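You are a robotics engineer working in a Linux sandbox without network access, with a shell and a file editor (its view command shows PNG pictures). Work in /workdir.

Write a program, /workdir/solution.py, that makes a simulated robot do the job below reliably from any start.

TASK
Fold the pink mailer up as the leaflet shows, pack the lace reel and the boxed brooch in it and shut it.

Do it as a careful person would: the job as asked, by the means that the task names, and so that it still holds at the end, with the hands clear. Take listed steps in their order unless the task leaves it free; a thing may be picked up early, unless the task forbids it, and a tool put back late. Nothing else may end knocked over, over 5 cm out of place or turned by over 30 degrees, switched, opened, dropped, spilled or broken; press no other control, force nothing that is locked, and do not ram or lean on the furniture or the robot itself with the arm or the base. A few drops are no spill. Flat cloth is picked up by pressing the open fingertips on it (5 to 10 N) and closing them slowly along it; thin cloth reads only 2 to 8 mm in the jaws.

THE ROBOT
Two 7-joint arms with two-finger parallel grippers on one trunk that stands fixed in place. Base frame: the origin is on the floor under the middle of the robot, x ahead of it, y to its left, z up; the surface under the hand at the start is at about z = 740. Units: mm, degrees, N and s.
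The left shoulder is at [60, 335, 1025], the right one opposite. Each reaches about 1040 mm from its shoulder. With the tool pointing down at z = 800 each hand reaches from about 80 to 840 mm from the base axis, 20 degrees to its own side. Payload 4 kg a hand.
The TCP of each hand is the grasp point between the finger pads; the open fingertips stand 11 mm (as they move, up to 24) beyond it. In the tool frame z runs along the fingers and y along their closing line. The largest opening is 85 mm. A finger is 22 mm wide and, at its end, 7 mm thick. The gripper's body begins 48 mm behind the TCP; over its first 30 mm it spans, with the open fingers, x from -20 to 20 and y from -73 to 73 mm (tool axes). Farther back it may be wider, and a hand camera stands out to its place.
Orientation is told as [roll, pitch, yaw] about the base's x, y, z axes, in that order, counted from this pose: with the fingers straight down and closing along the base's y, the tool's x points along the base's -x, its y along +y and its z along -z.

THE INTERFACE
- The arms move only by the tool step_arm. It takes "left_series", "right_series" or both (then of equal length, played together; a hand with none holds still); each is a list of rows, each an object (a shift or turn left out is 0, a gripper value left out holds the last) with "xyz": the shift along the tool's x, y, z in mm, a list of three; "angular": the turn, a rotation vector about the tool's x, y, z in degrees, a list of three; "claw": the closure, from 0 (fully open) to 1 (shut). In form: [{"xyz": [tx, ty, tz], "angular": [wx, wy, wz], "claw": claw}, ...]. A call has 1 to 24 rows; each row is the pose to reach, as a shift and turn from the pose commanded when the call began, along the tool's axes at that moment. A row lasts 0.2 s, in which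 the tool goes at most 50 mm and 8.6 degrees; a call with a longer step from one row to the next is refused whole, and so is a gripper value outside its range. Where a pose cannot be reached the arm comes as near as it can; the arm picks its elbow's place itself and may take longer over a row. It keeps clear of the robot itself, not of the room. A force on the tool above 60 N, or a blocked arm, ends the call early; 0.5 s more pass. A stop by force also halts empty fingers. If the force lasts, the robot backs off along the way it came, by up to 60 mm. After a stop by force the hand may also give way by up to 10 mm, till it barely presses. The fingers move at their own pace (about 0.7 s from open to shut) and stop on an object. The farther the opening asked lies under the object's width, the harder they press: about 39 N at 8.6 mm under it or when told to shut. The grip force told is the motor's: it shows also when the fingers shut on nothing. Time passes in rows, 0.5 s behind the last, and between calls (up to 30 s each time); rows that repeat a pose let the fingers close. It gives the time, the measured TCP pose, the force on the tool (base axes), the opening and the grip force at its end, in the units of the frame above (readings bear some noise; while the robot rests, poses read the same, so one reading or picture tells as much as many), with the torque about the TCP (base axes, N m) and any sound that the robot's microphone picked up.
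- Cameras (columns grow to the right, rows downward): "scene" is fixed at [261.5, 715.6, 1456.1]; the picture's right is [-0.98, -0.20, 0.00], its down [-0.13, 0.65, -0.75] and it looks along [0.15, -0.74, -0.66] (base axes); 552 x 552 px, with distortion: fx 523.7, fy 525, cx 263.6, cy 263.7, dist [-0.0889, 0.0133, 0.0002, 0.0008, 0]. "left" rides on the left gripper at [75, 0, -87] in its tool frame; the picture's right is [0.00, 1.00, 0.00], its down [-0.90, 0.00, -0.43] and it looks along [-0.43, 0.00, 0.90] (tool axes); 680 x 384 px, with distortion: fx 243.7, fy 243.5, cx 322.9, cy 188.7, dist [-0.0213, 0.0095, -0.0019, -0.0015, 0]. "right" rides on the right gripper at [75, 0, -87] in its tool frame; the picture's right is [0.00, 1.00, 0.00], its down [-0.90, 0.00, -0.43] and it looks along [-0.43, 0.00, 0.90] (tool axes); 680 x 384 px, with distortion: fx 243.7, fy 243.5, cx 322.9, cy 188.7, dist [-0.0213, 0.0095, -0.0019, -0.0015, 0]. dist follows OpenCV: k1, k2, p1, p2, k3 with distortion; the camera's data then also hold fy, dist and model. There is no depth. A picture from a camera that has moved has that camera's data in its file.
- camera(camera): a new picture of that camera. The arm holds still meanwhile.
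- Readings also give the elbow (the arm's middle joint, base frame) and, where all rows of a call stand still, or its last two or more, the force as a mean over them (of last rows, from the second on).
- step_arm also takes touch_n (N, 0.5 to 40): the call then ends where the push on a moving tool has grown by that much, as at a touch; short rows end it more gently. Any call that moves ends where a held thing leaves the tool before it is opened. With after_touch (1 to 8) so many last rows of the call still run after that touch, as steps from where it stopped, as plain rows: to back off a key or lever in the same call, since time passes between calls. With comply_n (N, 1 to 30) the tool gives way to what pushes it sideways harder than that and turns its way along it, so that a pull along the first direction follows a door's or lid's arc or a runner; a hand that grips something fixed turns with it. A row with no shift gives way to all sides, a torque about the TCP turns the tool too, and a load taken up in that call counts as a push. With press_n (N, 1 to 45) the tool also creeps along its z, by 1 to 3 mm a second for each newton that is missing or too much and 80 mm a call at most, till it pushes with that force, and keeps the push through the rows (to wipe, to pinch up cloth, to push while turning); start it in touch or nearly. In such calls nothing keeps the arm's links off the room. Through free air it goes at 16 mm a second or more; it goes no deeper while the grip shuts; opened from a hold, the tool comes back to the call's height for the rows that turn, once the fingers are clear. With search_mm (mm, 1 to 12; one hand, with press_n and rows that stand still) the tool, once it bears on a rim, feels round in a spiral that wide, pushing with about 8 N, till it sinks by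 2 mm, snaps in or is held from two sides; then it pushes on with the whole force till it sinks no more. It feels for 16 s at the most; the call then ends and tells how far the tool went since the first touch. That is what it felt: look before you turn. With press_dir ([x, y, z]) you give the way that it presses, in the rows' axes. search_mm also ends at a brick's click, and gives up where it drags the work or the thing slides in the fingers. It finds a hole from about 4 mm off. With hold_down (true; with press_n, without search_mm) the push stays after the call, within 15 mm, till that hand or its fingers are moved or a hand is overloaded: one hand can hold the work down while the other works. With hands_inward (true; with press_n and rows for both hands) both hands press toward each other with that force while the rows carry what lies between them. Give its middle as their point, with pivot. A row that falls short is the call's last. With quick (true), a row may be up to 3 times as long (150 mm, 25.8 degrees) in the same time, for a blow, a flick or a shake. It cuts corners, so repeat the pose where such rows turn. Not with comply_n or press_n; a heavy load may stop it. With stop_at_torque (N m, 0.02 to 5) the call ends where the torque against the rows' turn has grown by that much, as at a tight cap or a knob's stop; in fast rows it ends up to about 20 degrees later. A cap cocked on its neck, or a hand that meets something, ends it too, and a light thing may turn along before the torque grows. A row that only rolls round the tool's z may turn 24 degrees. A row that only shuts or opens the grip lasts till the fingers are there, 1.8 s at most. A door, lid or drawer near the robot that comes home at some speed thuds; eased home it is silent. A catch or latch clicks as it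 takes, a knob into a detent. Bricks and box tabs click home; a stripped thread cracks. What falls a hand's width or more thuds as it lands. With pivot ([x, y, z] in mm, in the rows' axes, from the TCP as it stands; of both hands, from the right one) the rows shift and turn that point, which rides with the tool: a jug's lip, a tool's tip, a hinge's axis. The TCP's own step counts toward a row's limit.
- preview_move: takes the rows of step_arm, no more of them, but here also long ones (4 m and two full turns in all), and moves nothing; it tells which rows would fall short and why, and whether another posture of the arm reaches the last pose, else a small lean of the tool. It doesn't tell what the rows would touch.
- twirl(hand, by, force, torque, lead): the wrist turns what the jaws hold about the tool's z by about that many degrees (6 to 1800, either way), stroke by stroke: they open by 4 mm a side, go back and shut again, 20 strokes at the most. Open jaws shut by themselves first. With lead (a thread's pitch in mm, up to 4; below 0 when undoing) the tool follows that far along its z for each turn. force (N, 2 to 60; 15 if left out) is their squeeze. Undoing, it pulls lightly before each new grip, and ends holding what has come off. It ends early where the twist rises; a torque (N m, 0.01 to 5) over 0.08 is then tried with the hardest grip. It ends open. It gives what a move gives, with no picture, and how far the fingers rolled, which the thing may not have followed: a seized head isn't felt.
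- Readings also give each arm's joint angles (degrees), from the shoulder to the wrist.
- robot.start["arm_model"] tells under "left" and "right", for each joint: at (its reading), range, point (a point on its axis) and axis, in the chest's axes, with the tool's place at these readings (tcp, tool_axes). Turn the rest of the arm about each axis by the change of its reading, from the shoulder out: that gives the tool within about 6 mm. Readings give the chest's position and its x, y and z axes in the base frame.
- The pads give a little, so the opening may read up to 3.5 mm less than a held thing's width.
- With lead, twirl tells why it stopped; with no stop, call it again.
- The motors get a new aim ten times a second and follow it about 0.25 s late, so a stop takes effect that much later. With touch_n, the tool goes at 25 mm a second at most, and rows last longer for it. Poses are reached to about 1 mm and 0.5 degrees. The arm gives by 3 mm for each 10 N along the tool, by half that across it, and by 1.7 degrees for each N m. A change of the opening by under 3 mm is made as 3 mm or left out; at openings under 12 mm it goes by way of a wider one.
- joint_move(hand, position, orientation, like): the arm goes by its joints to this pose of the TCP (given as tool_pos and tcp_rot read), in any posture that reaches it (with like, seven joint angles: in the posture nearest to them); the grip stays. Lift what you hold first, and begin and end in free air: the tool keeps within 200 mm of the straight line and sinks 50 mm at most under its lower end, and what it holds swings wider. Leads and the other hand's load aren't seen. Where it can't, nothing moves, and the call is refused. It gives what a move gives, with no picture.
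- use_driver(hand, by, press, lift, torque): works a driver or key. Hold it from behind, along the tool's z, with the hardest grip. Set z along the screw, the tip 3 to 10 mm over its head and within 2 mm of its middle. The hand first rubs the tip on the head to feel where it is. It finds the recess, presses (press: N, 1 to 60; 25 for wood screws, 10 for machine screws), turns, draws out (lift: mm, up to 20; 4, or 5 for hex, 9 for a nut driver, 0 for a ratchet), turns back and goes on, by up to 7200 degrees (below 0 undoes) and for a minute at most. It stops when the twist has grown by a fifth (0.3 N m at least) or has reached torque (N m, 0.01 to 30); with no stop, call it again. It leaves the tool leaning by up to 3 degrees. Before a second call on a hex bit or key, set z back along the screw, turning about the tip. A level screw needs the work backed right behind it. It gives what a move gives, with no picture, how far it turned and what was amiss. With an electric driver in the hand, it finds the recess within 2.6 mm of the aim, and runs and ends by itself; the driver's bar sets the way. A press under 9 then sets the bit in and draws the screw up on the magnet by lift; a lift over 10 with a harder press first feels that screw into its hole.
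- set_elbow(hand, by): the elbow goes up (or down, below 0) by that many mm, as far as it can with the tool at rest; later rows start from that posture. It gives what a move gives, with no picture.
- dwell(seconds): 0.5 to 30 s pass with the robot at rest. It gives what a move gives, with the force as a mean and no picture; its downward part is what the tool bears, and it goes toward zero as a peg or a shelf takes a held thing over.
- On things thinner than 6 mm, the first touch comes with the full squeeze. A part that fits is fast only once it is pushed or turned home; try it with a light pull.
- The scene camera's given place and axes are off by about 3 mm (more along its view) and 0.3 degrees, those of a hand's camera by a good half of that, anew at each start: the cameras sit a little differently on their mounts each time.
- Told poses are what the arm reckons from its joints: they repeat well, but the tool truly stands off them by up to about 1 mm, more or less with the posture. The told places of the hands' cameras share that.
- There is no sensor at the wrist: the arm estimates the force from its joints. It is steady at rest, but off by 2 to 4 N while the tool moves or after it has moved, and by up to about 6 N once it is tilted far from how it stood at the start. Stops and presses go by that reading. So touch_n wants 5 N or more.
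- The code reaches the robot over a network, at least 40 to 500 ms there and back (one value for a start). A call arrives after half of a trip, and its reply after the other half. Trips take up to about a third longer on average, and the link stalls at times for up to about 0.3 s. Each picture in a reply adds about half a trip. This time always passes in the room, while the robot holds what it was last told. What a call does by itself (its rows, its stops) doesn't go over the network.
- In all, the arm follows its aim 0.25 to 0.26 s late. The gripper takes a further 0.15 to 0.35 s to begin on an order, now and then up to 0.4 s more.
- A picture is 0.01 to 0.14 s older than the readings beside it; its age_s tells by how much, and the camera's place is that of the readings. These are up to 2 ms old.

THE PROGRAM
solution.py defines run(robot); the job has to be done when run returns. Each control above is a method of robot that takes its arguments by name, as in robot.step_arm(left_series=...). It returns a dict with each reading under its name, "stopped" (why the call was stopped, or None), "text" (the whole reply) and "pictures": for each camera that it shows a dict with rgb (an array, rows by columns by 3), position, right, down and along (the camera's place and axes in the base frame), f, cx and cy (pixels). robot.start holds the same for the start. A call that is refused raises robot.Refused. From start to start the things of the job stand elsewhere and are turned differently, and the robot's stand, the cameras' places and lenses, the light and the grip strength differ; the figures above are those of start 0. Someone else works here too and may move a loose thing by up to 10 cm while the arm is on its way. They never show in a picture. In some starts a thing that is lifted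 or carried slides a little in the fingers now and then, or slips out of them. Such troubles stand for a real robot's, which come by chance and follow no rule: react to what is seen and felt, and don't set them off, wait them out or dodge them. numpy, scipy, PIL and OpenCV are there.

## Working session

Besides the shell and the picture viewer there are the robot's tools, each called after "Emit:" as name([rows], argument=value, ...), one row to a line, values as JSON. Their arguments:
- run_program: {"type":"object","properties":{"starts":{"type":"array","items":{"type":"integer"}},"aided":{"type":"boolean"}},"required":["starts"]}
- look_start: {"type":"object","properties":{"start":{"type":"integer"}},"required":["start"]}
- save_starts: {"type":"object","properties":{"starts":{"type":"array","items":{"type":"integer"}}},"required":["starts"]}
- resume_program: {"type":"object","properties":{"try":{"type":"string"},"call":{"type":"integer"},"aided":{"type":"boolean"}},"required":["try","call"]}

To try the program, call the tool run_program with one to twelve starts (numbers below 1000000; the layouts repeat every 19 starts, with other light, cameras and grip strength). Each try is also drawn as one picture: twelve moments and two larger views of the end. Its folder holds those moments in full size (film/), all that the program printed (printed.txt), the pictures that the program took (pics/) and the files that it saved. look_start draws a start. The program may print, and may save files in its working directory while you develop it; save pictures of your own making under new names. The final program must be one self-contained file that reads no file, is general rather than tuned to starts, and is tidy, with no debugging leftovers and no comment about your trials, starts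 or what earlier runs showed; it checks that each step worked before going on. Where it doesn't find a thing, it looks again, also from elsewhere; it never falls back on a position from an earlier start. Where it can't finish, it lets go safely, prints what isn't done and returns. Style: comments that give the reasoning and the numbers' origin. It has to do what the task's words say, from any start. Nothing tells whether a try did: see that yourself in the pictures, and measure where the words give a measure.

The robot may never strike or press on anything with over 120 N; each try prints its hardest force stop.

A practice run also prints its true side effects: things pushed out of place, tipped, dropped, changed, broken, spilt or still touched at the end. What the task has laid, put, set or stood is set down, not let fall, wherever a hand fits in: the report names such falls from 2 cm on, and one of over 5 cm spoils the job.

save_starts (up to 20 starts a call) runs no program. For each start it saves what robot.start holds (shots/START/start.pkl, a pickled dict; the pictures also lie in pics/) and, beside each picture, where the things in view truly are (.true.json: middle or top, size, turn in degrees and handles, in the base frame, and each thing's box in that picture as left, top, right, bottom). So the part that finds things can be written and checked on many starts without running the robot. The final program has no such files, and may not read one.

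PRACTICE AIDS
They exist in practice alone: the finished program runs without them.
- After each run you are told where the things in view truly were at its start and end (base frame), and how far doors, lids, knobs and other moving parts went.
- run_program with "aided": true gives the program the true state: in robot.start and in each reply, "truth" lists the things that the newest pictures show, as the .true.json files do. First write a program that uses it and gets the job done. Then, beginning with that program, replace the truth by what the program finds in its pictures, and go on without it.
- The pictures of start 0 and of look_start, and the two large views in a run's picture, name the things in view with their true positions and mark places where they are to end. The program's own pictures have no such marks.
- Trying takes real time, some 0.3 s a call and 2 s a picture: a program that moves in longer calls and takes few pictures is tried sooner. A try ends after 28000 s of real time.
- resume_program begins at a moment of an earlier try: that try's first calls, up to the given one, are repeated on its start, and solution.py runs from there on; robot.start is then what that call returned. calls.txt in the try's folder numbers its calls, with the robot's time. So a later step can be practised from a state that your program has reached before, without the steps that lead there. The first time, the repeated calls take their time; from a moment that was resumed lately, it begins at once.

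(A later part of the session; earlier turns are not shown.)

View /workdir/v/inbox.png

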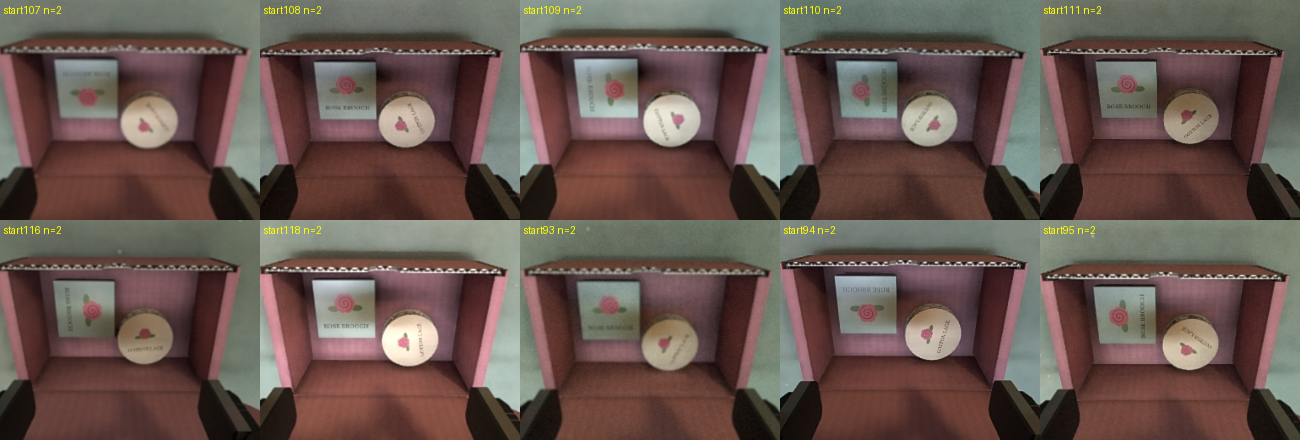

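Emit:
run_program(starts=[500005,500007,500009,500010,500011,500012,500013,500014,500015])

```text
start 500005: the program ran to its end; ended at 425 s after 193 calls; force stops 0; side effects: none; picture: runs/097_start500005/film.png
truly, at the start (base frame, mm): pink mailer middle [472.0, 30.0, 741.0], turned -93.0 degrees; lace reel middle [445.0, 295.0, 749.0], turned -7.0 degrees; pink mailer inside top [476.0, 30.0, 743.0], turned -93.0 degrees; boxed brooch middle [456.0, -354.0, 749.0], turned 83.0 degrees; pink mailer right inner wall middle [462.0, -153.0, 741.0], turned to -0.0 degrees (shut 90.0, open 0.0); pink mailer right wall top middle [464.0, -119.0, 741.0], turned to -0.0 degrees (shut 90.0, open 0.0); pink mailer right outer wall middle [466.0, -85.0, 741.0], turned to -0.0 degrees (shut 90.0, open 0.0); pink mailer left inner wall middle [481.0, 214.0, 741.0], turned to -0.0 degrees (shut 90.0, open 0.0); pink mailer right back ear middle [548.0, -76.0, 741.0], turned to 0.0 degrees (shut 90.0, open 0.0); pink mailer left wall top middle [480.0, 180.0, 741.0], turned to -0.0 degrees (shut 90.0, open 0.0); pink mailer left outer wall middle [478.0, 145.0, 741.0], turned to -0.0 degrees (shut 90.0, open 0.0); pink mailer right front ear middle [385.0, -68.0, 741.0], turned to -0.0 degrees (shut 90.0, open 0.0); pink mailer right lid wing middle [631.0, -73.0, 741.0], turned to 0.0 degrees (shut 90.0, open 0.0); pink mailer left front ear middle [396.0, 137.0, 741.0], turned to -0.0 degrees (shut 90.0, open 0.0); pink mailer left back ear middle [559.0, 128.0, 741.0], turned to 0.0 degrees (shut 90.0, open 0.0); pink mailer back wall middle [555.0, 26.0, 741.0], turned to -0.0 degrees (shut 90.0, open 0.0)
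truly, at the end (base frame, mm): pink mailer right wall top middle [430.0, -110.0, 804.0], turned to 93.9 degrees (shut 90.0, open 0.0); pink mailer left wall top middle [429.0, 51.0, 804.0], turned to 91.8 degrees (shut 90.0, open 0.0); pink mailer right outer wall middle [430.0, -113.0, 773.0], turned to 89.6 degrees (shut 90.0, open 0.0); pink mailer left outer wall middle [428.0, 54.0, 773.0], turned to 89.6 degrees (shut 90.0, open 0.0); pink mailer right lid wing middle [431.0, -99.0, 779.0], turned to 95.3 degrees (shut 90.0, open 0.0); pink mailer right inner wall middle [430.0, -106.0, 773.0], turned to 85.4 degrees (shut 90.0, open 0.0); pink mailer left lid wing middle [430.0, 41.0, 779.0], turned to 92.5 degrees (shut 90.0, open 0.0); pink mailer left inner wall middle [429.0, 47.0, 774.0], turned to 87.5 degrees (shut 90.0, open 0.0); pink mailer lid middle [429.0, -30.0, 802.0], turned to 91.5 degrees (shut 90.0, open 0.0); pink mailer front wall middle [377.0, -30.0, 773.0], turned to 89.2 degrees (shut 90.0, open 0.0); pink mailer back wall middle [480.0, -29.0, 773.0], turned to 91.2 degrees (shut 90.0, open 0.0)
truly, parts that move: pink mailer right inner wall turns from 90 (shut) to 0 (open) degrees: -0 at the start, -0 to 108.7 on the way, 85.4 at the end; pink mailer right wall top turns from 90 (shut) to 0 (open) degrees: -0 at the start, -0 to 99.2 on the way, 93.9 at the end; pink mailer right outer wall turns from 90 (shut) to 0 (open) degrees: -0 at the start, -0 to 90.4 on the way, 89.6 at the end; pink mailer left inner wall turns from 90 (shut) to 0 (open) degrees: -0 at the start, -0 to 110.2 on the way, 87.5 at the end; pink mailer right back ear turns from 90 (shut) to 0 (open) degrees: 0 at the start, 0 to 158.7 on the way, 89.5 at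 the end; pink mailer left wall top turns from 90 (shut) to 0 (open) degrees: -0 at the start, -0 to 99 on the way, 91.8 at the end; pink mailer left outer wall turns from 90 (shut) to 0 (open) degrees: -0 at the start, -0 to 90.3 on the way, 89.6 at the end; pink mailer right front ear turns from 90 (shut) to 0 (open) degrees: -0 at the start, -39.8 to 159.4 on the way, 89.4 at the end
The mailer is folded, packed and shut.

start 500007: the program ran to its end; ended at 402 s after 187 calls; force stops 0; side effects: none; picture: runs/097_start500007/film.png
truly, at the start (base frame, mm): pink mailer middle [433.0, 31.0, 741.0], turned -94.0 degrees; lace reel middle [435.0, 324.0, 749.0], turned 53.0 degrees; pink mailer inside top [437.0, 30.0, 743.0], turned -94.0 degrees; boxed brooch middle [514.0, -252.0, 749.0], turned -164.0 degrees; pink mailer left inner wall middle [446.0, 214.0, 741.0], turned to -0.0 degrees (shut 90.0, open 0.0); pink mailer left wall top middle [444.0, 180.0, 741.0], turned to -0.0 degrees (shut 90.0, open 0.0); pink mailer left outer wall middle [441.0, 145.0, 741.0], turned to -0.0 degrees (shut 90.0, open 0.0); pink mailer right inner wall middle [419.0, -153.0, 741.0], turned to -0.0 degrees (shut 90.0, open 0.0); pink mailer right wall top middle [422.0, -119.0, 741.0], turned to -0.0 degrees (shut 90.0, open 0.0); pink mailer right back ear middle [507.0, -78.0, 741.0], turned to 0.0 degrees (shut 90.0, open 0.0); pink mailer left back ear middle [522.0, 127.0, 741.0], turned to 0.0 degrees (shut 90.0, open 0.0); pink mailer right outer wall middle [424.0, -84.0, 741.0], turned to -0.0 degrees (shut 90.0, open 0.0); pink mailer left front ear middle [359.0, 139.0, 741.0], turned to -0.0 degrees (shut 90.0, open 0.0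); pink mailer right lid wing middle [590.0, -76.0, 741.0], turned to 0.0 degrees (shut 90.0, open 0.0); pink mailer left lid wing middle [604.0, 113.0, 741.0], turned to 0.0 degrees (shut 90.0, open 0.0); pink mailer right front ear middle [344.0, -66.0, 741.0], turned to -0.0 degrees (shut 90.0, open 0.0)
truly, at the end (base frame, mm): pink mailer left wall top middle [449.0, 118.0, 805.0], turned to 89.9 degrees (shut 90.0, open 0.0); pink mailer right wall top middle [451.0, -42.0, 804.0], turned to 94.2 degrees (shut 90.0, open 0.0); pink mailer left outer wall middle [449.0, 121.0, 773.0], turned to 89.6 degrees (shut 90.0, open 0.0); pink mailer right outer wall middle [451.0, -46.0, 773.0], turned to 89.6 degrees (shut 90.0, open 0.0); pink mailer left lid wing middle [451.0, 109.0, 779.0], turned to 92.1 degrees (shut 90.0, open 0.0); pink mailer right lid wing middle [452.0, -33.0, 779.0], turned to 92.7 degrees (shut 90.0, open 0.0); pink mailer left inner wall middle [449.0, 114.0, 774.0], turned to 89.4 degrees (shut 90.0, open 0.0); pink mailer right inner wall middle [451.0, -39.0, 773.0], turned to 85.1 degrees (shut 90.0, open 0.0); pink mailer lid middle [450.0, 38.0, 802.0], turned to 91.5 degrees (shut 90.0, open 0.0); pink mailer front wall middle [398.0, 37.0, 773.0], turned to 89.2 degrees (shut 90.0, open 0.0); pink mailer tuck flap middle [401.0, 37.0, 772.0], turned to 88.1 degrees (shut 90.0, open 0.0); pink mailer back wall middle [501.0, 38.0, 773.0], turned to 91.2 degrees (shut 90.0, open 0.0)
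truly, parts that move: pink mailer left inner wall turns from 90 (shut) to 0 (open) degrees: -0 at the start, -0 to 110.2 on the way, 89.4 at the end; pink mailer left wall top turns from 90 (shut) to 0 (open) degrees: -0 at the start, -0 to 99.4 on the way, 89.9 at the end; pink mailer left outer wall turns from 90 (shut) to 0 (open) degrees: -0 at the start, -0.1 to 90.4 on the way, 89.6 at the end; pink mailer right inner wall turns from 90 (shut) to 0 (open) degrees: -0 at the start, -0 to 109.6 on the way, 85.1 at the end; pink mailer right wall top turns from 90 (shut) to 0 (open) degrees: -0 at the start, -0 to 99.4 on the way, 94.2 at the end; pink mailer right back ear turns from 90 (shut) to 0 (open) degrees: 0 at the start, -0.5 to 161.7 on the way, 89.5 at the end; pink mailer left back ear turns from 90 (shut) to 0 (open) degrees: 0 at the start, 0 to 162.6 on the way, 89.5 at the end; pink mailer right outer wall turns from 90 (shut) to 0 (open) degrees: -0 at the start, -0 to 90.4 on the way, 89.6 at the end
The mailer is folded, packed and shut.

start 500009: the program ran to its end; ended at 140 s after 55 calls; force stops 0; side effects: mailer lid is still touched; mailer right dust is still touched; picture: runs/097_start500009/film.png
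truly, at the start (base frame, mm): pink mailer middle [477.0, -24.0, 741.0], turned -52.0 degrees; lace reel middle [390.0, 309.0, 749.0], turned 139.0 degrees; pink mailer inside top [480.0, -21.0, 743.0], turned -52.0 degrees; boxed brooch middle [442.0, -300.0, 749.0], turned -93.0 degrees; pink mailer right front ear middle [476.0, -155.0, 741.0], turned to -0.0 degrees (shut 90.0, open 0.0); pink mailer right inner wall middle [590.0, -168.0, 741.0], turned to -0.0 degrees (shut 90.0, open 0.0); pink mailer right wall top middle [569.0, -141.0, 741.0], turned to -0.0 degrees (shut 90.0, open 0.0); pink mailer right outer wall middle [548.0, -114.0, 741.0], turned to -0.0 degrees (shut 90.0, open 0.0); pink mailer left inner wall middle [363.0, 121.0, 741.0], turned to -0.0 degrees (shut 90.0, open 0.0); pink mailer front wall middle [412.0, -75.0, 741.0], turned to 0.0 degrees (shut 90.0, open 0.0); pink mailer left back ear middle [477.0, 107.0, 741.0], turned to 0.0 degrees (shut 90.0, open 0.0); pink mailer left wall top middle [384.0, 94.0, 741.0], turned to -0.0 degrees (shut 90.0, open 0.0); pink mailer left outer wall middle [406.0, 67.0, 741.0], turned to -0.0 degrees (shut 90.0, open 0.0); pink mailer left lid wing middle [547.0, 153.0, 741.0], turned to 0.0 degrees (shut 90.0, open 0.0); pink mailer right back ear middle [604.0, -54.0, 741.0], turned to 0.0 degrees (shut 90.0, open 0.0); pink mailer left front ear middle [349.0, 7.0, 741.0], turned to -0.0 degrees (shut 90.0, open 0.0)
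truly, at the end (base frame, mm): pink mailer middle [401.0, -57.0, 765.0], turned -105.0 degrees; lace reel middle [390.0, 309.0, 749.0], turned 139.0 degrees; pink mailer inside top [404.0, -58.0, 768.0], turned -105.0 degrees; boxed brooch middle [442.0, -301.0, 749.0], turned -92.0 degrees; pink mailer right lid wing middle [462.0, -172.0, 889.0], turned to -1.1 degrees (shut 90.0, open 0.0); pink mailer tuck flap middle [513.0, -87.0, 961.0], turned to -0.0 degrees (shut 90.0, open 0.0); pink mailer lid middle [486.0, -80.0, 889.0], turned to -0.1 degrees (shut 90.0, open 0.0); pink mailer right back ear middle [431.0, -171.0, 811.0], turned to -1.0 degrees (shut 90.0, open 0.0); pink mailer back wall middle [458.0, -72.0, 813.0], turned to 48.8 degrees (shut 90.0, open 0.0); pink mailer left lid wing middle [510.0, 12.0, 888.0], turned to 0.3 degrees (shut 90.0, open 0.0); pink mailer right outer wall middle [371.0, -168.0, 765.0], turned to -0.6 degrees (shut 90.0, open 0.0); pink mailer right wall top middle [362.0, -202.0, 765.0], turned to -0.1 degrees (shut 90.0, open 0.0); pink mailer right inner wall middle [354.0, -235.0, 764.0], turned to -0.0 degrees (shut 90.0, open 0.0); pink mailer left back ear middle [484.0, 27.0, 811.0], turned to 0.2 degrees (shut 90.0, open 0.0); pink mailer right front ear middle [306.0, -133.0, 770.0], turned to -36.5 degrees (shut 90.0, open 0.0); pink mailer front wall middle [343.0, -42.0, 776.0], turned to 88.3 degrees (shut 90.0, open 0.0)
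truly, parts that move: pink mailer right front ear turns from 90 (shut) to 0 (open) degrees: -0 at the start, -39.9 to 0.3 on the way, -36.5 at the end; pink mailer right inner wall turns from 90 (shut) to 0 (open) degrees: -0 at the start, -0 to -0 on the way, -0 at the end; pink mailer right wall top turns from 90 (shut) to 0 (open) degrees: -0 at the start, -0.1 to -0 on the way, -0.1 at the end; pink mailer right outer wall turns from 90 (shut) to 0 (open) degrees: -0 at the start, -0.6 to 0.8 on the way, -0.6 at the end; pink mailer left inner wall turns from 90 (shut) to 0 (open) degrees: -0 at the start, -0 to -0 on the way, 0 at the end; pink mailer front wall turns from 90 (shut) to 0 (open) degrees: 0 at the start, 0 to 143.4 on the way, 88.3 at the end; pink mailer left back ear turns from 90 (shut) to 0 (open) degrees: 0 at the start, 0 to 0.2 on the way, 0.2 at the end; pink mailer left wall top turns from 90 (shut) to 0 (open) degrees: -0 at the start, -0 to 0.1 on the way, 0 at the end
Could not move the mailer from the edge: the mailer is not to be seen.
Not done: move the mailer from the edge; fold the first ears in; raise the first side wall; roll the first side wall over; change hands; fold the other ears in; raise the other side wall; roll the other side wall over; check the box; pack the lace reel; pack the boxed brooch; take the lid; fold the first wing; take the lid by its tuck flap; fold the other wing; bend the tuck flap; shut the lid; clear the hands.

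start 500010: the program ran to its end; ended at 406 s after 186 calls; force stops 0; side effects: none; picture: runs/097_start500010/film.png
truly, at the start (base frame, mm): pink mailer middle [518.0, -63.0, 741.0], turned -108.0 degrees; lace reel middle [492.0, 275.0, 749.0], turned 93.0 degrees; pink mailer inside top [522.0, -64.0, 743.0], turned -108.0 degrees; boxed brooch middle [463.0, -378.0, 749.0], turned -89.0 degrees; pink mailer right inner wall middle [462.0, -238.0, 741.0], turned to -0.0 degrees (shut 90.0, open 0.0); pink mailer right wall top middle [472.0, -206.0, 741.0], turned to -0.0 degrees (shut 90.0, open 0.0); pink mailer right outer wall middle [483.0, -173.0, 741.0], turned to -0.0 degrees (shut 90.0, open 0.0); pink mailer right back ear middle [564.0, -186.0, 741.0], turned to 0.0 degrees (shut 90.0, open 0.0); pink mailer right front ear middle [409.0, -136.0, 741.0], turned to -0.0 degrees (shut 90.0, open 0.0); pink mailer right lid wing middle [645.0, -204.0, 741.0], turned to 0.0 degrees (shut 90.0, open 0.0); pink mailer left front ear middle [473.0, 59.0, 741.0], turned to -0.0 degrees (shut 90.0, open 0.0); pink mailer back wall middle [598.0, -89.0, 741.0], turned to -0.0 degrees (shut 90.0, open 0.0); pink mailer front wall middle [440.0, -38.0, 741.0], turned to 0.0 degrees (shut 90.0, open 0.0); pink mailer left inner wall middle [575.0, 112.0, 741.0], turned to -0.0 degrees (shut 90.0, open 0.0); pink mailer left wall top middle [565.0, 79.0, 741.0], turned to -0.0 degrees (shut 90.0, open 0.0); pink mailer left outer wall middle [554.0, 46.0, 741.0], turned to -0.0 degrees (shut 90.0, open 0.0)
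truly, at the end (base frame, mm): pink mailer right wall top middle [457.0, -135.0, 804.0], turned to 94.4 degrees (shut 90.0, open 0.0); pink mailer left wall top middle [459.0, 26.0, 804.0], turned to 93.9 degrees (shut 90.0, open 0.0); pink mailer right outer wall middle [457.0, -138.0, 773.0], turned to 89.6 degrees (shut 90.0, open 0.0); pink mailer left outer wall middle [460.0, 29.0, 773.0], turned to 89.6 degrees (shut 90.0, open 0.0); pink mailer right lid wing middle [459.0, -125.0, 779.0], turned to 93.8 degrees (shut 90.0, open 0.0); pink mailer left lid wing middle [461.0, 16.0, 779.0], turned to 93.5 degrees (shut 90.0, open 0.0); pink mailer right inner wall middle [457.0, -131.0, 773.0], turned to 84.9 degrees (shut 90.0, open 0.0); pink mailer lid middle [459.0, -55.0, 802.0], turned to 91.5 degrees (shut 90.0, open 0.0); pink mailer front wall middle [406.0, -54.0, 773.0], turned to 89.3 degrees (shut 90.0, open 0.0); pink mailer tuck flap middle [409.0, -54.0, 772.0], turned to 88.1 degrees (shut 90.0, open 0.0); pink mailer back wall middle [509.0, -56.0, 773.0], turned to 91.1 degrees (shut 90.0, open 0.0)
truly, parts that move: pink mailer right inner wall turns from 90 (shut) to 0 (open) degrees: -0 at the start, -0 to 109.6 on the way, 84.9 at the end; pink mailer right wall top turns from 90 (shut) to 0 (open) degrees: -0 at the start, -0 to 99.4 on the way, 94.4 at the end; pink mailer right outer wall turns from 90 (shut) to 0 (open) degrees: -0 at the start, -0.1 to 90.4 on the way, 89.6 at the end; pink mailer right back ear turns from 90 (shut) to 0 (open) degrees: 0 at the start, 0 to 164.8 on the way, 89.5 at the end; pink mailer right front ear turns from 90 (shut) to 0 (open) degrees: -0 at the start, -39.1 to 160.7 on the way, 89.4 at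 the end; pink mailer right lid wing turns from 90 (shut) to 0 (open) degrees: 0 at the start, -0.2 to 167.5 on the way, 93.8 at the end; pink mailer left front ear turns from 90 (shut) to 0 (open) degrees: -0 at the start, -39.1 to 166.9 on the way, 89.4 at the end; pink mailer back wall turns from 90 (shut) to 0 (open) degrees: -0 at the start, -0 to 91.2 on the way, 91.1 at the end
The mailer is folded, packed and shut.

start 500011: the program ran to its end; ended at 434 s after 192 calls; force stops 0; side effects: none; picture: runs/097_start500011/film.png
truly, at the start (base frame, mm): pink mailer middle [546.0, -148.0, 741.0], turned 36.0 degrees; lace reel middle [450.0, 214.0, 749.0], turned 71.0 degrees; pink mailer inside top [544.0, -145.0, 743.0], turned 36.0 degrees; boxed brooch middle [515.0, -442.0, 749.0], turned 168.0 degrees; pink mailer right lid wing middle [525.0, 41.0, 741.0], turned to 0.0 degrees (shut 90.0, open 0.0); pink mailer right back ear middle [580.0, -22.0, 741.0], turned to 0.0 degrees (shut 90.0, open 0.0); pink mailer lid middle [448.0, -16.0, 741.0], turned to -0.0 degrees (shut 90.0, open 0.0); pink mailer tuck flap middle [402.0, 47.0, 741.0], turned to -0.0 degrees (shut 90.0, open 0.0); pink mailer back wall middle [497.0, -81.0, 741.0], turned to -0.0 degrees (shut 90.0, open 0.0); pink mailer right outer wall middle [639.0, -80.0, 741.0], turned to -0.0 degrees (shut 90.0, open 0.0); pink mailer right wall top middle [667.0, -59.0, 741.0], turned to -0.0 degrees (shut 90.0, open 0.0); pink mailer right inner wall middle [694.0, -39.0, 741.0], turned to -0.0 degrees (shut 90.0, open 0.0); pink mailer left lid wing middle [372.0, -72.0, 741.0], turned to 0.0 degrees (shut 90.0, open 0.0); pink mailer left front ear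 middle [512.0, -274.0, 741.0], turned to -0.0 degrees (shut 90.0, open 0.0); pink mailer left back ear middle [415.0, -143.0, 741.0], turned to 0.0 degrees (shut 90.0, open 0.0); pink mailer left inner wall middle [398.0, -257.0, 741.0], turned to -0.0 degrees (shut 90.0, open 0.0)
truly, at the end (base frame, mm): pink mailer left wall top middle [449.0, -38.0, 804.0], turned to 92.9 degrees (shut 90.0, open 0.0); pink mailer right wall top middle [446.0, -198.0, 804.0], turned to 94.2 degrees (shut 90.0, open 0.0); pink mailer left outer wall middle [449.0, -34.0, 773.0], turned to 89.6 degrees (shut 90.0, open 0.0); pink mailer right outer wall middle [446.0, -201.0, 773.0], turned to 89.6 degrees (shut 90.0, open 0.0); pink mailer left lid wing middle [451.0, -47.0, 779.0], turned to 93.2 degrees (shut 90.0, open 0.0); pink mailer right lid wing middle [448.0, -188.0, 779.0], turned to 93.5 degrees (shut 90.0, open 0.0); pink mailer right inner wall middle [447.0, -194.0, 773.0], turned to 85.1 degrees (shut 90.0, open 0.0); pink mailer lid middle [448.0, -118.0, 802.0], turned to 91.4 degrees (shut 90.0, open 0.0); pink mailer front wall middle [396.0, -117.0, 773.0], turned to 89.2 degrees (shut 90.0, open 0.0); pink mailer tuck flap middle [399.0, -117.0, 772.0], turned to 88.1 degrees (shut 90.0, open 0.0); pink mailer back wall middle [499.0, -119.0, 773.0], turned to 91.2 degrees (shut 90.0, open 0.0)
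truly, parts that move: pink mailer right lid wing turns from 90 (shut) to 0 (open) degrees: 0 at the start, -0.3 to 166.8 on the way, 93.5 at the end; pink mailer right back ear turns from 90 (shut) to 0 (open) degrees: 0 at the start, 0 to 162.3 on the way, 89.5 at the end; pink mailer lid turns from 90 (shut) to 0 (open) degrees: -0 at the start, -1.1 to 91.5 on the way, 91.4 at the end; pink mailer tuck flap turns from 90 (shut) to 0 (open) degrees: -0 at the start, -0.2 to 114.5 on the way, 88.1 at the end; pink mailer back wall turns from 90 (shut) to 0 (open) degrees: -0 at the start, -0 to 91.2 on the way, 91.2 at the end; pink mailer right outer wall turns from 90 (shut) to 0 (open) degrees: -0 at the start, -0 to 90.4 on the way, 89.6 at the end; pink mailer right wall top turns from 90 (shut) to 0 (open) degrees: -0 at the start, -0 to 99.3 on the way, 94.2 at the end; pink mailer right inner wall turns from 90 (shut) to 0 (open) degrees: -0 at the start, -0 to 109.3 on the way, 85.1 at the end
The mailer is folded, packed and shut.

start 500012: the program ran to its end; ended at 414 s after 188 calls; force stops 0; side effects: none; picture: runs/097_start500012/film.png
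truly, at the start (base frame, mm): pink mailer middle [473.0, -64.0, 741.0], turned -147.0 degrees; lace reel middle [383.0, 232.0, 749.0], turned -86.0 degrees; pink mailer inside top [476.0, -68.0, 743.0], turned -147.0 degrees; boxed brooch middle [447.0, -428.0, 749.0], turned -137.0 degrees; pink mailer left front ear middle [515.0, 60.0, 741.0], turned to -0.0 degrees (shut 90.0, open 0.0); pink mailer right lid wing middle [482.0, -254.0, 741.0], turned to 0.0 degrees (shut 90.0, open 0.0); pink mailer left wall top middle [599.0, 17.0, 741.0], turned to -0.0 degrees (shut 90.0, open 0.0); pink mailer left outer wall middle [570.0, -2.0, 741.0], turned to -0.0 degrees (shut 90.0, open 0.0); pink mailer left inner wall middle [628.0, 35.0, 741.0], turned to -0.0 degrees (shut 90.0, open 0.0); pink mailer front wall middle [429.0, 5.0, 741.0], turned to 0.0 degrees (shut 90.0, open 0.0); pink mailer tuck flap middle [604.0, -268.0, 741.0], turned to -0.0 degrees (shut 90.0, open 0.0); pink mailer right back ear middle [431.0, -188.0, 741.0], turned to 0.0 degrees (shut 90.0, open 0.0); pink mailer lid middle [562.0, -203.0, 741.0], turned to -0.0 degrees (shut 90.0, open 0.0); pink mailer left back ear middle [604.0, -77.0, 741.0], turned to 0.0 degrees (shut 90.0, open 0.0); pink mailer back wall middle [518.0, -134.0, 741.0], turned to -0.0 degrees (shut 90.0, open 0.0); pink mailer right front ear middle [343.0, -51.0, 741.0], turned to -0.0 degrees (shut 90.0, open 0.0)
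truly, at the end (base frame, mm): pink mailer right wall top middle [430.0, -171.0, 804.0], turned to 94.2 degrees (shut 90.0, open 0.0); pink mailer left wall top middle [434.0, -11.0, 804.0], turned to 91.5 degrees (shut 90.0, open 0.0); pink mailer right outer wall middle [430.0, -174.0, 773.0], turned to 89.6 degrees (shut 90.0, open 0.0); pink mailer left outer wall middle [434.0, -7.0, 773.0], turned to 89.6 degrees (shut 90.0, open 0.0); pink mailer right lid wing middle [432.0, -161.0, 779.0], turned to 95.5 degrees (shut 90.0, open 0.0); pink mailer right inner wall middle [430.0, -167.0, 773.0], turned to 85.1 degrees (shut 90.0, open 0.0); pink mailer left lid wing middle [435.0, -21.0, 779.0], turned to 94.9 degrees (shut 90.0, open 0.0); pink mailer lid middle [432.0, -91.0, 802.0], turned to 91.5 degrees (shut 90.0, open 0.0); pink mailer front wall middle [380.0, -90.0, 773.0], turned to 89.3 degrees (shut 90.0, open 0.0); pink mailer tuck flap middle [383.0, -90.0, 772.0], turned to 88.1 degrees (shut 90.0, open 0.0); pink mailer back wall middle [483.0, -92.0, 773.0], turned to 91.1 degrees (shut 90.0, open 0.0)
truly, parts that move: pink mailer left front ear turns from 90 (shut) to 0 (open) degrees: -0 at the start, -39.5 to 166.3 on the way, 89.4 at the end; pink mailer right lid wing turns from 90 (shut) to 0 (open) degrees: 0 at the start, -0.1 to 170.4 on the way, 95.5 at the end; pink mailer left wall top turns from 90 (shut) to 0 (open) degrees: -0 at the start, -0 to 98.6 on the way, 91.5 at the end; pink mailer left outer wall turns from 90 (shut) to 0 (open) degrees: -0 at the start, -0 to 90.3 on the way, 89.6 at the end; pink mailer left inner wall turns from 90 (shut) to 0 (open) degrees: -0 at the start, -0 to 109.4 on the way, 87.9 at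 the end; pink mailer front wall turns from 90 (shut) to 0 (open) degrees: 0 at the start, 0 to 143.7 on the way, 89.3 at the end; pink mailer tuck flap turns from 90 (shut) to 0 (open) degrees: -0 at the start, -0.3 to 116.8 on the way, 88.1 at the end; pink mailer right back ear turns from 90 (shut) to 0 (open) degrees: 0 at the start, 0 to 162.8 on the way, 89.5 at the end
The mailer is folded, packed and shut.

start 500013: the program ran to its end; ended at 444 s after 193 calls; force stops 0; side effects: none; picture: runs/097_start500013/film.png
truly, at the start (base frame, mm): pink mailer middle [370.0, -171.0, 741.0], turned -86.0 degrees; lace reel middle [332.0, 230.0, 749.0], turned -20.0 degrees; pink mailer inside top [374.0, -171.0, 743.0], turned -86.0 degrees; boxed brooch middle [375.0, -455.0, 749.0], turned -81.0 degrees; pink mailer left wall top middle [360.0, -22.0, 741.0], turned to -0.0 degrees (shut 90.0, open 0.0); pink mailer left inner wall middle [357.0, 12.0, 741.0], turned to -0.0 degrees (shut 90.0, open 0.0); pink mailer left outer wall middle [362.0, -57.0, 741.0], turned to -0.0 degrees (shut 90.0, open 0.0); pink mailer left back ear middle [444.0, -63.0, 741.0], turned to 0.0 degrees (shut 90.0, open 0.0); pink mailer left front ear middle [282.0, -75.0, 741.0], turned to -0.0 degrees (shut 90.0, open 0.0); pink mailer left lid wing middle [527.0, -65.0, 741.0], turned to 0.0 degrees (shut 90.0, open 0.0); pink mailer back wall middle [453.0, -165.0, 741.0], turned to -0.0 degrees (shut 90.0, open 0.0); pink mailer right inner wall middle [383.0, -355.0, 741.0], turned to -0.0 degrees (shut 90.0, open 0.0); pink mailer front wall middle [288.0, -177.0, 741.0], turned to 0.0 degrees (shut 90.0, open 0.0); pink mailer right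 wall top middle [381.0, -321.0, 741.0], turned to -0.0 degrees (shut 90.0, open 0.0); pink mailer lid middle [534.0, -160.0, 741.0], turned to -0.0 degrees (shut 90.0, open 0.0); pink mailer right outer wall middle [379.0, -286.0, 741.0], turned to -0.0 degrees (shut 90.0, open 0.0)
truly, at the end (base frame, mm): pink mailer left wall top middle [431.0, -14.0, 804.0], turned to 92.7 degrees (shut 90.0, open 0.0); pink mailer right wall top middle [429.0, -174.0, 804.0], turned to 91.5 degrees (shut 90.0, open 0.0); pink mailer left outer wall middle [431.0, -11.0, 773.0], turned to 89.6 degrees (shut 90.0, open 0.0); pink mailer right outer wall middle [429.0, -178.0, 773.0], turned to 89.6 degrees (shut 90.0, open 0.0); pink mailer left lid wing middle [432.0, -23.0, 779.0], turned to 92.4 degrees (shut 90.0, open 0.0); pink mailer right lid wing middle [431.0, -164.0, 779.0], turned to 95.7 degrees (shut 90.0, open 0.0); pink mailer right inner wall middle [429.0, -171.0, 774.0], turned to 87.8 degrees (shut 90.0, open 0.0); pink mailer lid middle [430.0, -94.0, 802.0], turned to 91.5 degrees (shut 90.0, open 0.0); pink mailer front wall middle [378.0, -94.0, 773.0], turned to 89.2 degrees (shut 90.0, open 0.0); pink mailer tuck flap middle [381.0, -94.0, 772.0], turned to 88.1 degrees (shut 90.0, open 0.0); pink mailer back wall middle [481.0, -95.0, 773.0], turned to 91.2 degrees (shut 90.0, open 0.0)
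truly, parts that move: pink mailer left wall top turns from 90 (shut) to 0 (open) degrees: -0 at the start, -0 to 99.4 on the way, 92.7 at the end; pink mailer left inner wall turns from 90 (shut) to 0 (open) degrees: -0 at the start, -0 to 109.6 on the way, 86.6 at the end; pink mailer left outer wall turns from 90 (shut) to 0 (open) degrees: -0 at the start, -0 to 90.4 on the way, 89.6 at the end; pink mailer left back ear turns from 90 (shut) to 0 (open) degrees: 0 at the start, -0.2 to 160 on the way, 89.5 at the end; pink mailer left front ear turns from 90 (shut) to 0 (open) degrees: -0 at the start, -38.4 to 164.8 on the way, 89.4 at the end; pink mailer left lid wing turns from 90 (shut) to 0 (open) degrees: 0 at the start, 0 to 164.3 on the way, 92.4 at the end; pink mailer back wall turns from 90 (shut) to 0 (open) degrees: -0 at the start, -0 to 91.2 on the way, 91.2 at the end; pink mailer right inner wall turns from 90 (shut) to 0 (open) degrees: -0 at the start, -0 to 110.2 on the way, 87.8 at the end
The mailer is folded, packed and shut.

start 500014: the program ran to its end; ended at 438 s after 193 calls; force stops 0; side effects: none; picture: runs/097_start500014/film.png
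truly, at the start (base frame, mm): pink mailer middle [441.0, -13.0, 741.0], turned -85.0 degrees; lace reel middle [442.0, 272.0, 749.0], turned -13.0 degrees; pink mailer inside top [445.0, -12.0, 743.0], turned -85.0 degrees; boxed brooch middle [518.0, -357.0, 749.0], turned 141.0 degrees; pink mailer left back ear middle [514.0, 96.0, 741.0], turned to 0.0 degrees (shut 90.0, open 0.0); pink mailer left wall top middle [428.0, 136.0, 741.0], turned to -0.0 degrees (shut 90.0, open 0.0); pink mailer left inner wall middle [425.0, 170.0, 741.0], turned to -0.0 degrees (shut 90.0, open 0.0); pink mailer left lid wing middle [597.0, 96.0, 741.0], turned to 0.0 degrees (shut 90.0, open 0.0); pink mailer left outer wall middle [431.0, 102.0, 741.0], turned to -0.0 degrees (shut 90.0, open 0.0); pink mailer right inner wall middle [457.0, -196.0, 741.0], turned to -0.0 degrees (shut 90.0, open 0.0); pink mailer back wall middle [524.0, -6.0, 741.0], turned to -0.0 degrees (shut 90.0, open 0.0); pink mailer right wall top middle [455.0, -162.0, 741.0], turned to -0.0 degrees (shut 90.0, open 0.0); pink mailer lid middle [605.0, 2.0, 741.0], turned to -0.0 degrees (shut 90.0, open 0.0); pink mailer left front ear middle [351.0, 82.0, 741.0], turned to -0.0 degrees (shut 90.0, open 0.0); pink mailer right outer wall middle [451.0, -127.0, 741.0], turned to -0.0 degrees (shut 90.0, open 0.0); pink mailer right back ear middle [532.0, -108.0, 741.0], turned to 0.0 degrees (shut 90.0, open 0.0)
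truly, at the end (base frame, mm): pink mailer right wall top middle [448.0, -121.0, 804.0], turned to 94.3 degrees (shut 90.0, open 0.0); pink mailer left wall top middle [451.0, 39.0, 804.0], turned to 94.1 degrees (shut 90.0, open 0.0); pink mailer right outer wall middle [448.0, -124.0, 773.0], turned to 89.6 degrees (shut 90.0, open 0.0); pink mailer left outer wall middle [451.0, 43.0, 773.0], turned to 89.6 degrees (shut 90.0, open 0.0); pink mailer right lid wing middle [450.0, -110.0, 779.0], turned to 95.9 degrees (shut 90.0, open 0.0); pink mailer right inner wall middle [448.0, -117.0, 773.0], turned to 85.0 degrees (shut 90.0, open 0.0); pink mailer left lid wing middle [452.0, 30.0, 779.0], turned to 91.9 degrees (shut 90.0, open 0.0); pink mailer left inner wall middle [451.0, 36.0, 773.0], turned to 85.2 degrees (shut 90.0, open 0.0); pink mailer lid middle [450.0, -41.0, 802.0], turned to 91.5 degrees (shut 90.0, open 0.0); pink mailer front wall middle [398.0, -40.0, 773.0], turned to 89.2 degrees (shut 90.0, open 0.0); pink mailer tuck flap middle [401.0, -40.0, 772.0], turned to 88.1 degrees (shut 90.0, open 0.0); pink mailer back wall middle [500.0, -42.0, 773.0], turned to 91.1 degrees (shut 90.0, open 0.0)
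truly, parts that move: pink mailer left back ear turns from 90 (shut) to 0 (open) degrees: 0 at the start, 0 to 160 on the way, 89.5 at the end; pink mailer left wall top turns from 90 (shut) to 0 (open) degrees: -0 at the start, -0.2 to 99 on the way, 94.1 at the end; pink mailer left inner wall turns from 90 (shut) to 0 (open) degrees: -0 at the start, -0 to 109.6 on the way, 85.2 at the end; pink mailer left lid wing turns from 90 (shut) to 0 (open) degrees: 0 at the start, 0 to 163.9 on the way, 91.9 at the end; pink mailer left outer wall turns from 90 (shut) to 0 (open) degrees: -0 at the start, -0 to 90.3 on the way, 89.6 at the end; pink mailer right inner wall turns from 90 (shut) to 0 (open) degrees: -0 at the start, -0 to 109.6 on the way, 85 at the end; pink mailer back wall turns from 90 (shut) to 0 (open) degrees: -0 at the start, -0 to 91.2 on the way, 91.1 at the end; pink mailer right wall top turns from 90 (shut) to 0 (open) degrees: -0 at the start, -0 to 98.7 on the way, 94.3 at the end
The mailer is folded, packed and shut.

start 500015: the program ran to its end; ended at 404 s after 187 calls; force stops 0; side effects: none; picture: runs/097_start500015/film.png
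truly, at the start (base frame, mm): pink mailer middle [477.0, 93.0, 741.0], turned -88.0 degrees; lace reel middle [453.0, 445.0, 749.0], turned -85.0 degrees; pink mailer inside top [481.0, 93.0, 743.0], turned -88.0 degrees; boxed brooch middle [526.0, -248.0, 749.0], turned -107.0 degrees; pink mailer right front ear middle [398.0, -12.0, 741.0], turned to -0.0 degrees (shut 90.0, open 0.0); pink mailer left inner wall middle [471.0, 277.0, 741.0], turned to -0.0 degrees (shut 90.0, open 0.0); pink mailer left wall top middle [472.0, 243.0, 741.0], turned to -0.0 degrees (shut 90.0, open 0.0); pink mailer right wall top middle [481.0, -57.0, 741.0], turned to -0.0 degrees (shut 90.0, open 0.0); pink mailer left outer wall middle [473.0, 208.0, 741.0], turned to -0.0 degrees (shut 90.0, open 0.0); pink mailer right outer wall middle [480.0, -22.0, 741.0], turned to -0.0 degrees (shut 90.0, open 0.0); pink mailer right inner wall middle [482.0, -91.0, 741.0], turned to -0.0 degrees (shut 90.0, open 0.0); pink mailer front wall middle [394.0, 91.0, 741.0], turned to 0.0 degrees (shut 90.0, open 0.0); pink mailer left back ear middle [555.0, 198.0, 741.0], turned to 0.0 degrees (shut 90.0, open 0.0); pink mailer left front ear middle [392.0, 193.0, 741.0], turned to -0.0 degrees (shut 90.0, open 0.0); pink mailer right back ear middle [561.0, -7.0, 741.0], turned to 0.0 degrees (shut 90.0, open 0.0); pink mailer left lid wing middle [638.0, 193.0, 741.0], turned to 0.0 degrees (shut 90.0, open 0.0)
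truly, at the end (base frame, mm): pink mailer left wall top middle [449.0, 162.0, 804.0], turned to 93.6 degrees (shut 90.0, open 0.0); pink mailer right wall top middle [452.0, 2.0, 804.0], turned to 94.2 degrees (shut 90.0, open 0.0); pink mailer left outer wall middle [449.0, 165.0, 773.0], turned to 89.6 degrees (shut 90.0, open 0.0); pink mailer right outer wall middle [452.0, -2.0, 773.0], turned to 89.6 degrees (shut 90.0, open 0.0); pink mailer left lid wing middle [451.0, 153.0, 779.0], turned to 91.9 degrees (shut 90.0, open 0.0); pink mailer right lid wing middle [453.0, 11.0, 779.0], turned to 94.2 degrees (shut 90.0, open 0.0); pink mailer right inner wall middle [452.0, 5.0, 773.0], turned to 85.1 degrees (shut 90.0, open 0.0); pink mailer lid middle [451.0, 82.0, 802.0], turned to 91.4 degrees (shut 90.0, open 0.0); pink mailer front wall middle [399.0, 81.0, 773.0], turned to 89.2 degrees (shut 90.0, open 0.0); pink mailer tuck flap middle [402.0, 81.0, 772.0], turned to 88.1 degrees (shut 90.0, open 0.0); pink mailer back wall middle [502.0, 83.0, 773.0], turned to 91.2 degrees (shut 90.0, open 0.0)
truly, parts that move: pink mailer right front ear turns from 90 (shut) to 0 (open) degrees: -0 at the start, -39.4 to 160.5 on the way, 89.4 at the end; pink mailer left inner wall turns from 90 (shut) to 0 (open) degrees: -0 at the start, -0 to 110.7 on the way, 85.7 at the end; pink mailer left wall top turns from 90 (shut) to 0 (open) degrees: -0 at the start, -0 to 98.9 on the way, 93.6 at the end; pink mailer right wall top turns from 90 (shut) to 0 (open) degrees: -0 at the start, -0 to 99.2 on the way, 94.2 at the end; pink mailer left outer wall turns from 90 (shut) to 0 (open) degrees: -0 at the start, -0 to 90.4 on the way, 89.6 at the end; pink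 mailer right outer wall turns from 90 (shut) to 0 (open) degrees: -0 at the start, -0 to 90.4 on the way, 89.6 at the end; pink mailer right inner wall turns from 90 (shut) to 0 (open) degrees: -0 at the start, -0 to 109.6 on the way, 85.1 at the end; pink mailer front wall turns from 90 (shut) to 0 (open) degrees: 0 at the start, 0 to 142.9 on the way, 89.2 at the end
The mailer is folded, packed and shut.
```

```bash
cd /workdir && ls && ls runs | tail -30 && ls runs/097_start500009 runs/097_start500009/pics && cat runs/097_start500009/printed.txt && cmp solution.py cand_096.py && wc -l solution.py
```

```text
cand_079.py
cand_084.py
cand_090.py
cand_096.py
dev
good_071.py
m1.png
m2.png
m3.png
pics
runs
shots
solution.py
src
src_070
src_071
src_079
src_084
src_090
src_096
start0
v
091_start84
091_start86
091_start87
091_start88
091_start90
091_start91
091_start92
092_start88
093_start88
094_start88
095_start88
096_start107
096_start108
096_start109
096_start110
096_start111
096_start116
096_start118
096_start93
096_start94
096_start95
097_start500005
097_start500007
097_start500009
097_start500010
097_start500011
097_start500012
097_start500013
097_start500014
097_start500015
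runs/097_start500009:
calls.txt
film
film.png
pics
printed.txt
solution.py

runs/097_start500009/pics:
000_left.json
000_left.png
000_right.json
000_right.png
000_scene.json
000_scene.png
008_left.json
008_left.png
009_right.json
009_right.png
012_left.json
012_left.png
013_right.json
013_right.png
016_left.json
016_left.png
017_right.json
017_right.png
019_left.json
019_left.png
020_right.json
020_right.png
033_left.json
033_left.png
034_right.json
034_right.png
049_right.json
049_right.png
062_left.json
062_left.png
064_left.json
064_left.png
066_left.json
066_left.png
Could not move the mailer from the edge: the mailer is not to be seen.
Not done: move the mailer from the edge; fold the first ears in; raise the first side wall; roll the first side wall over; change hands; fold the other ears in; raise the other side wall; roll the other side wall over; check the box; pack the lace reel; pack the boxed brooch; take the lid; fold the first wing; take the lid by its tuck flap; fold the other wing; bend the tuck flap; shut the lid; clear the hands.
1573 solution.py
```

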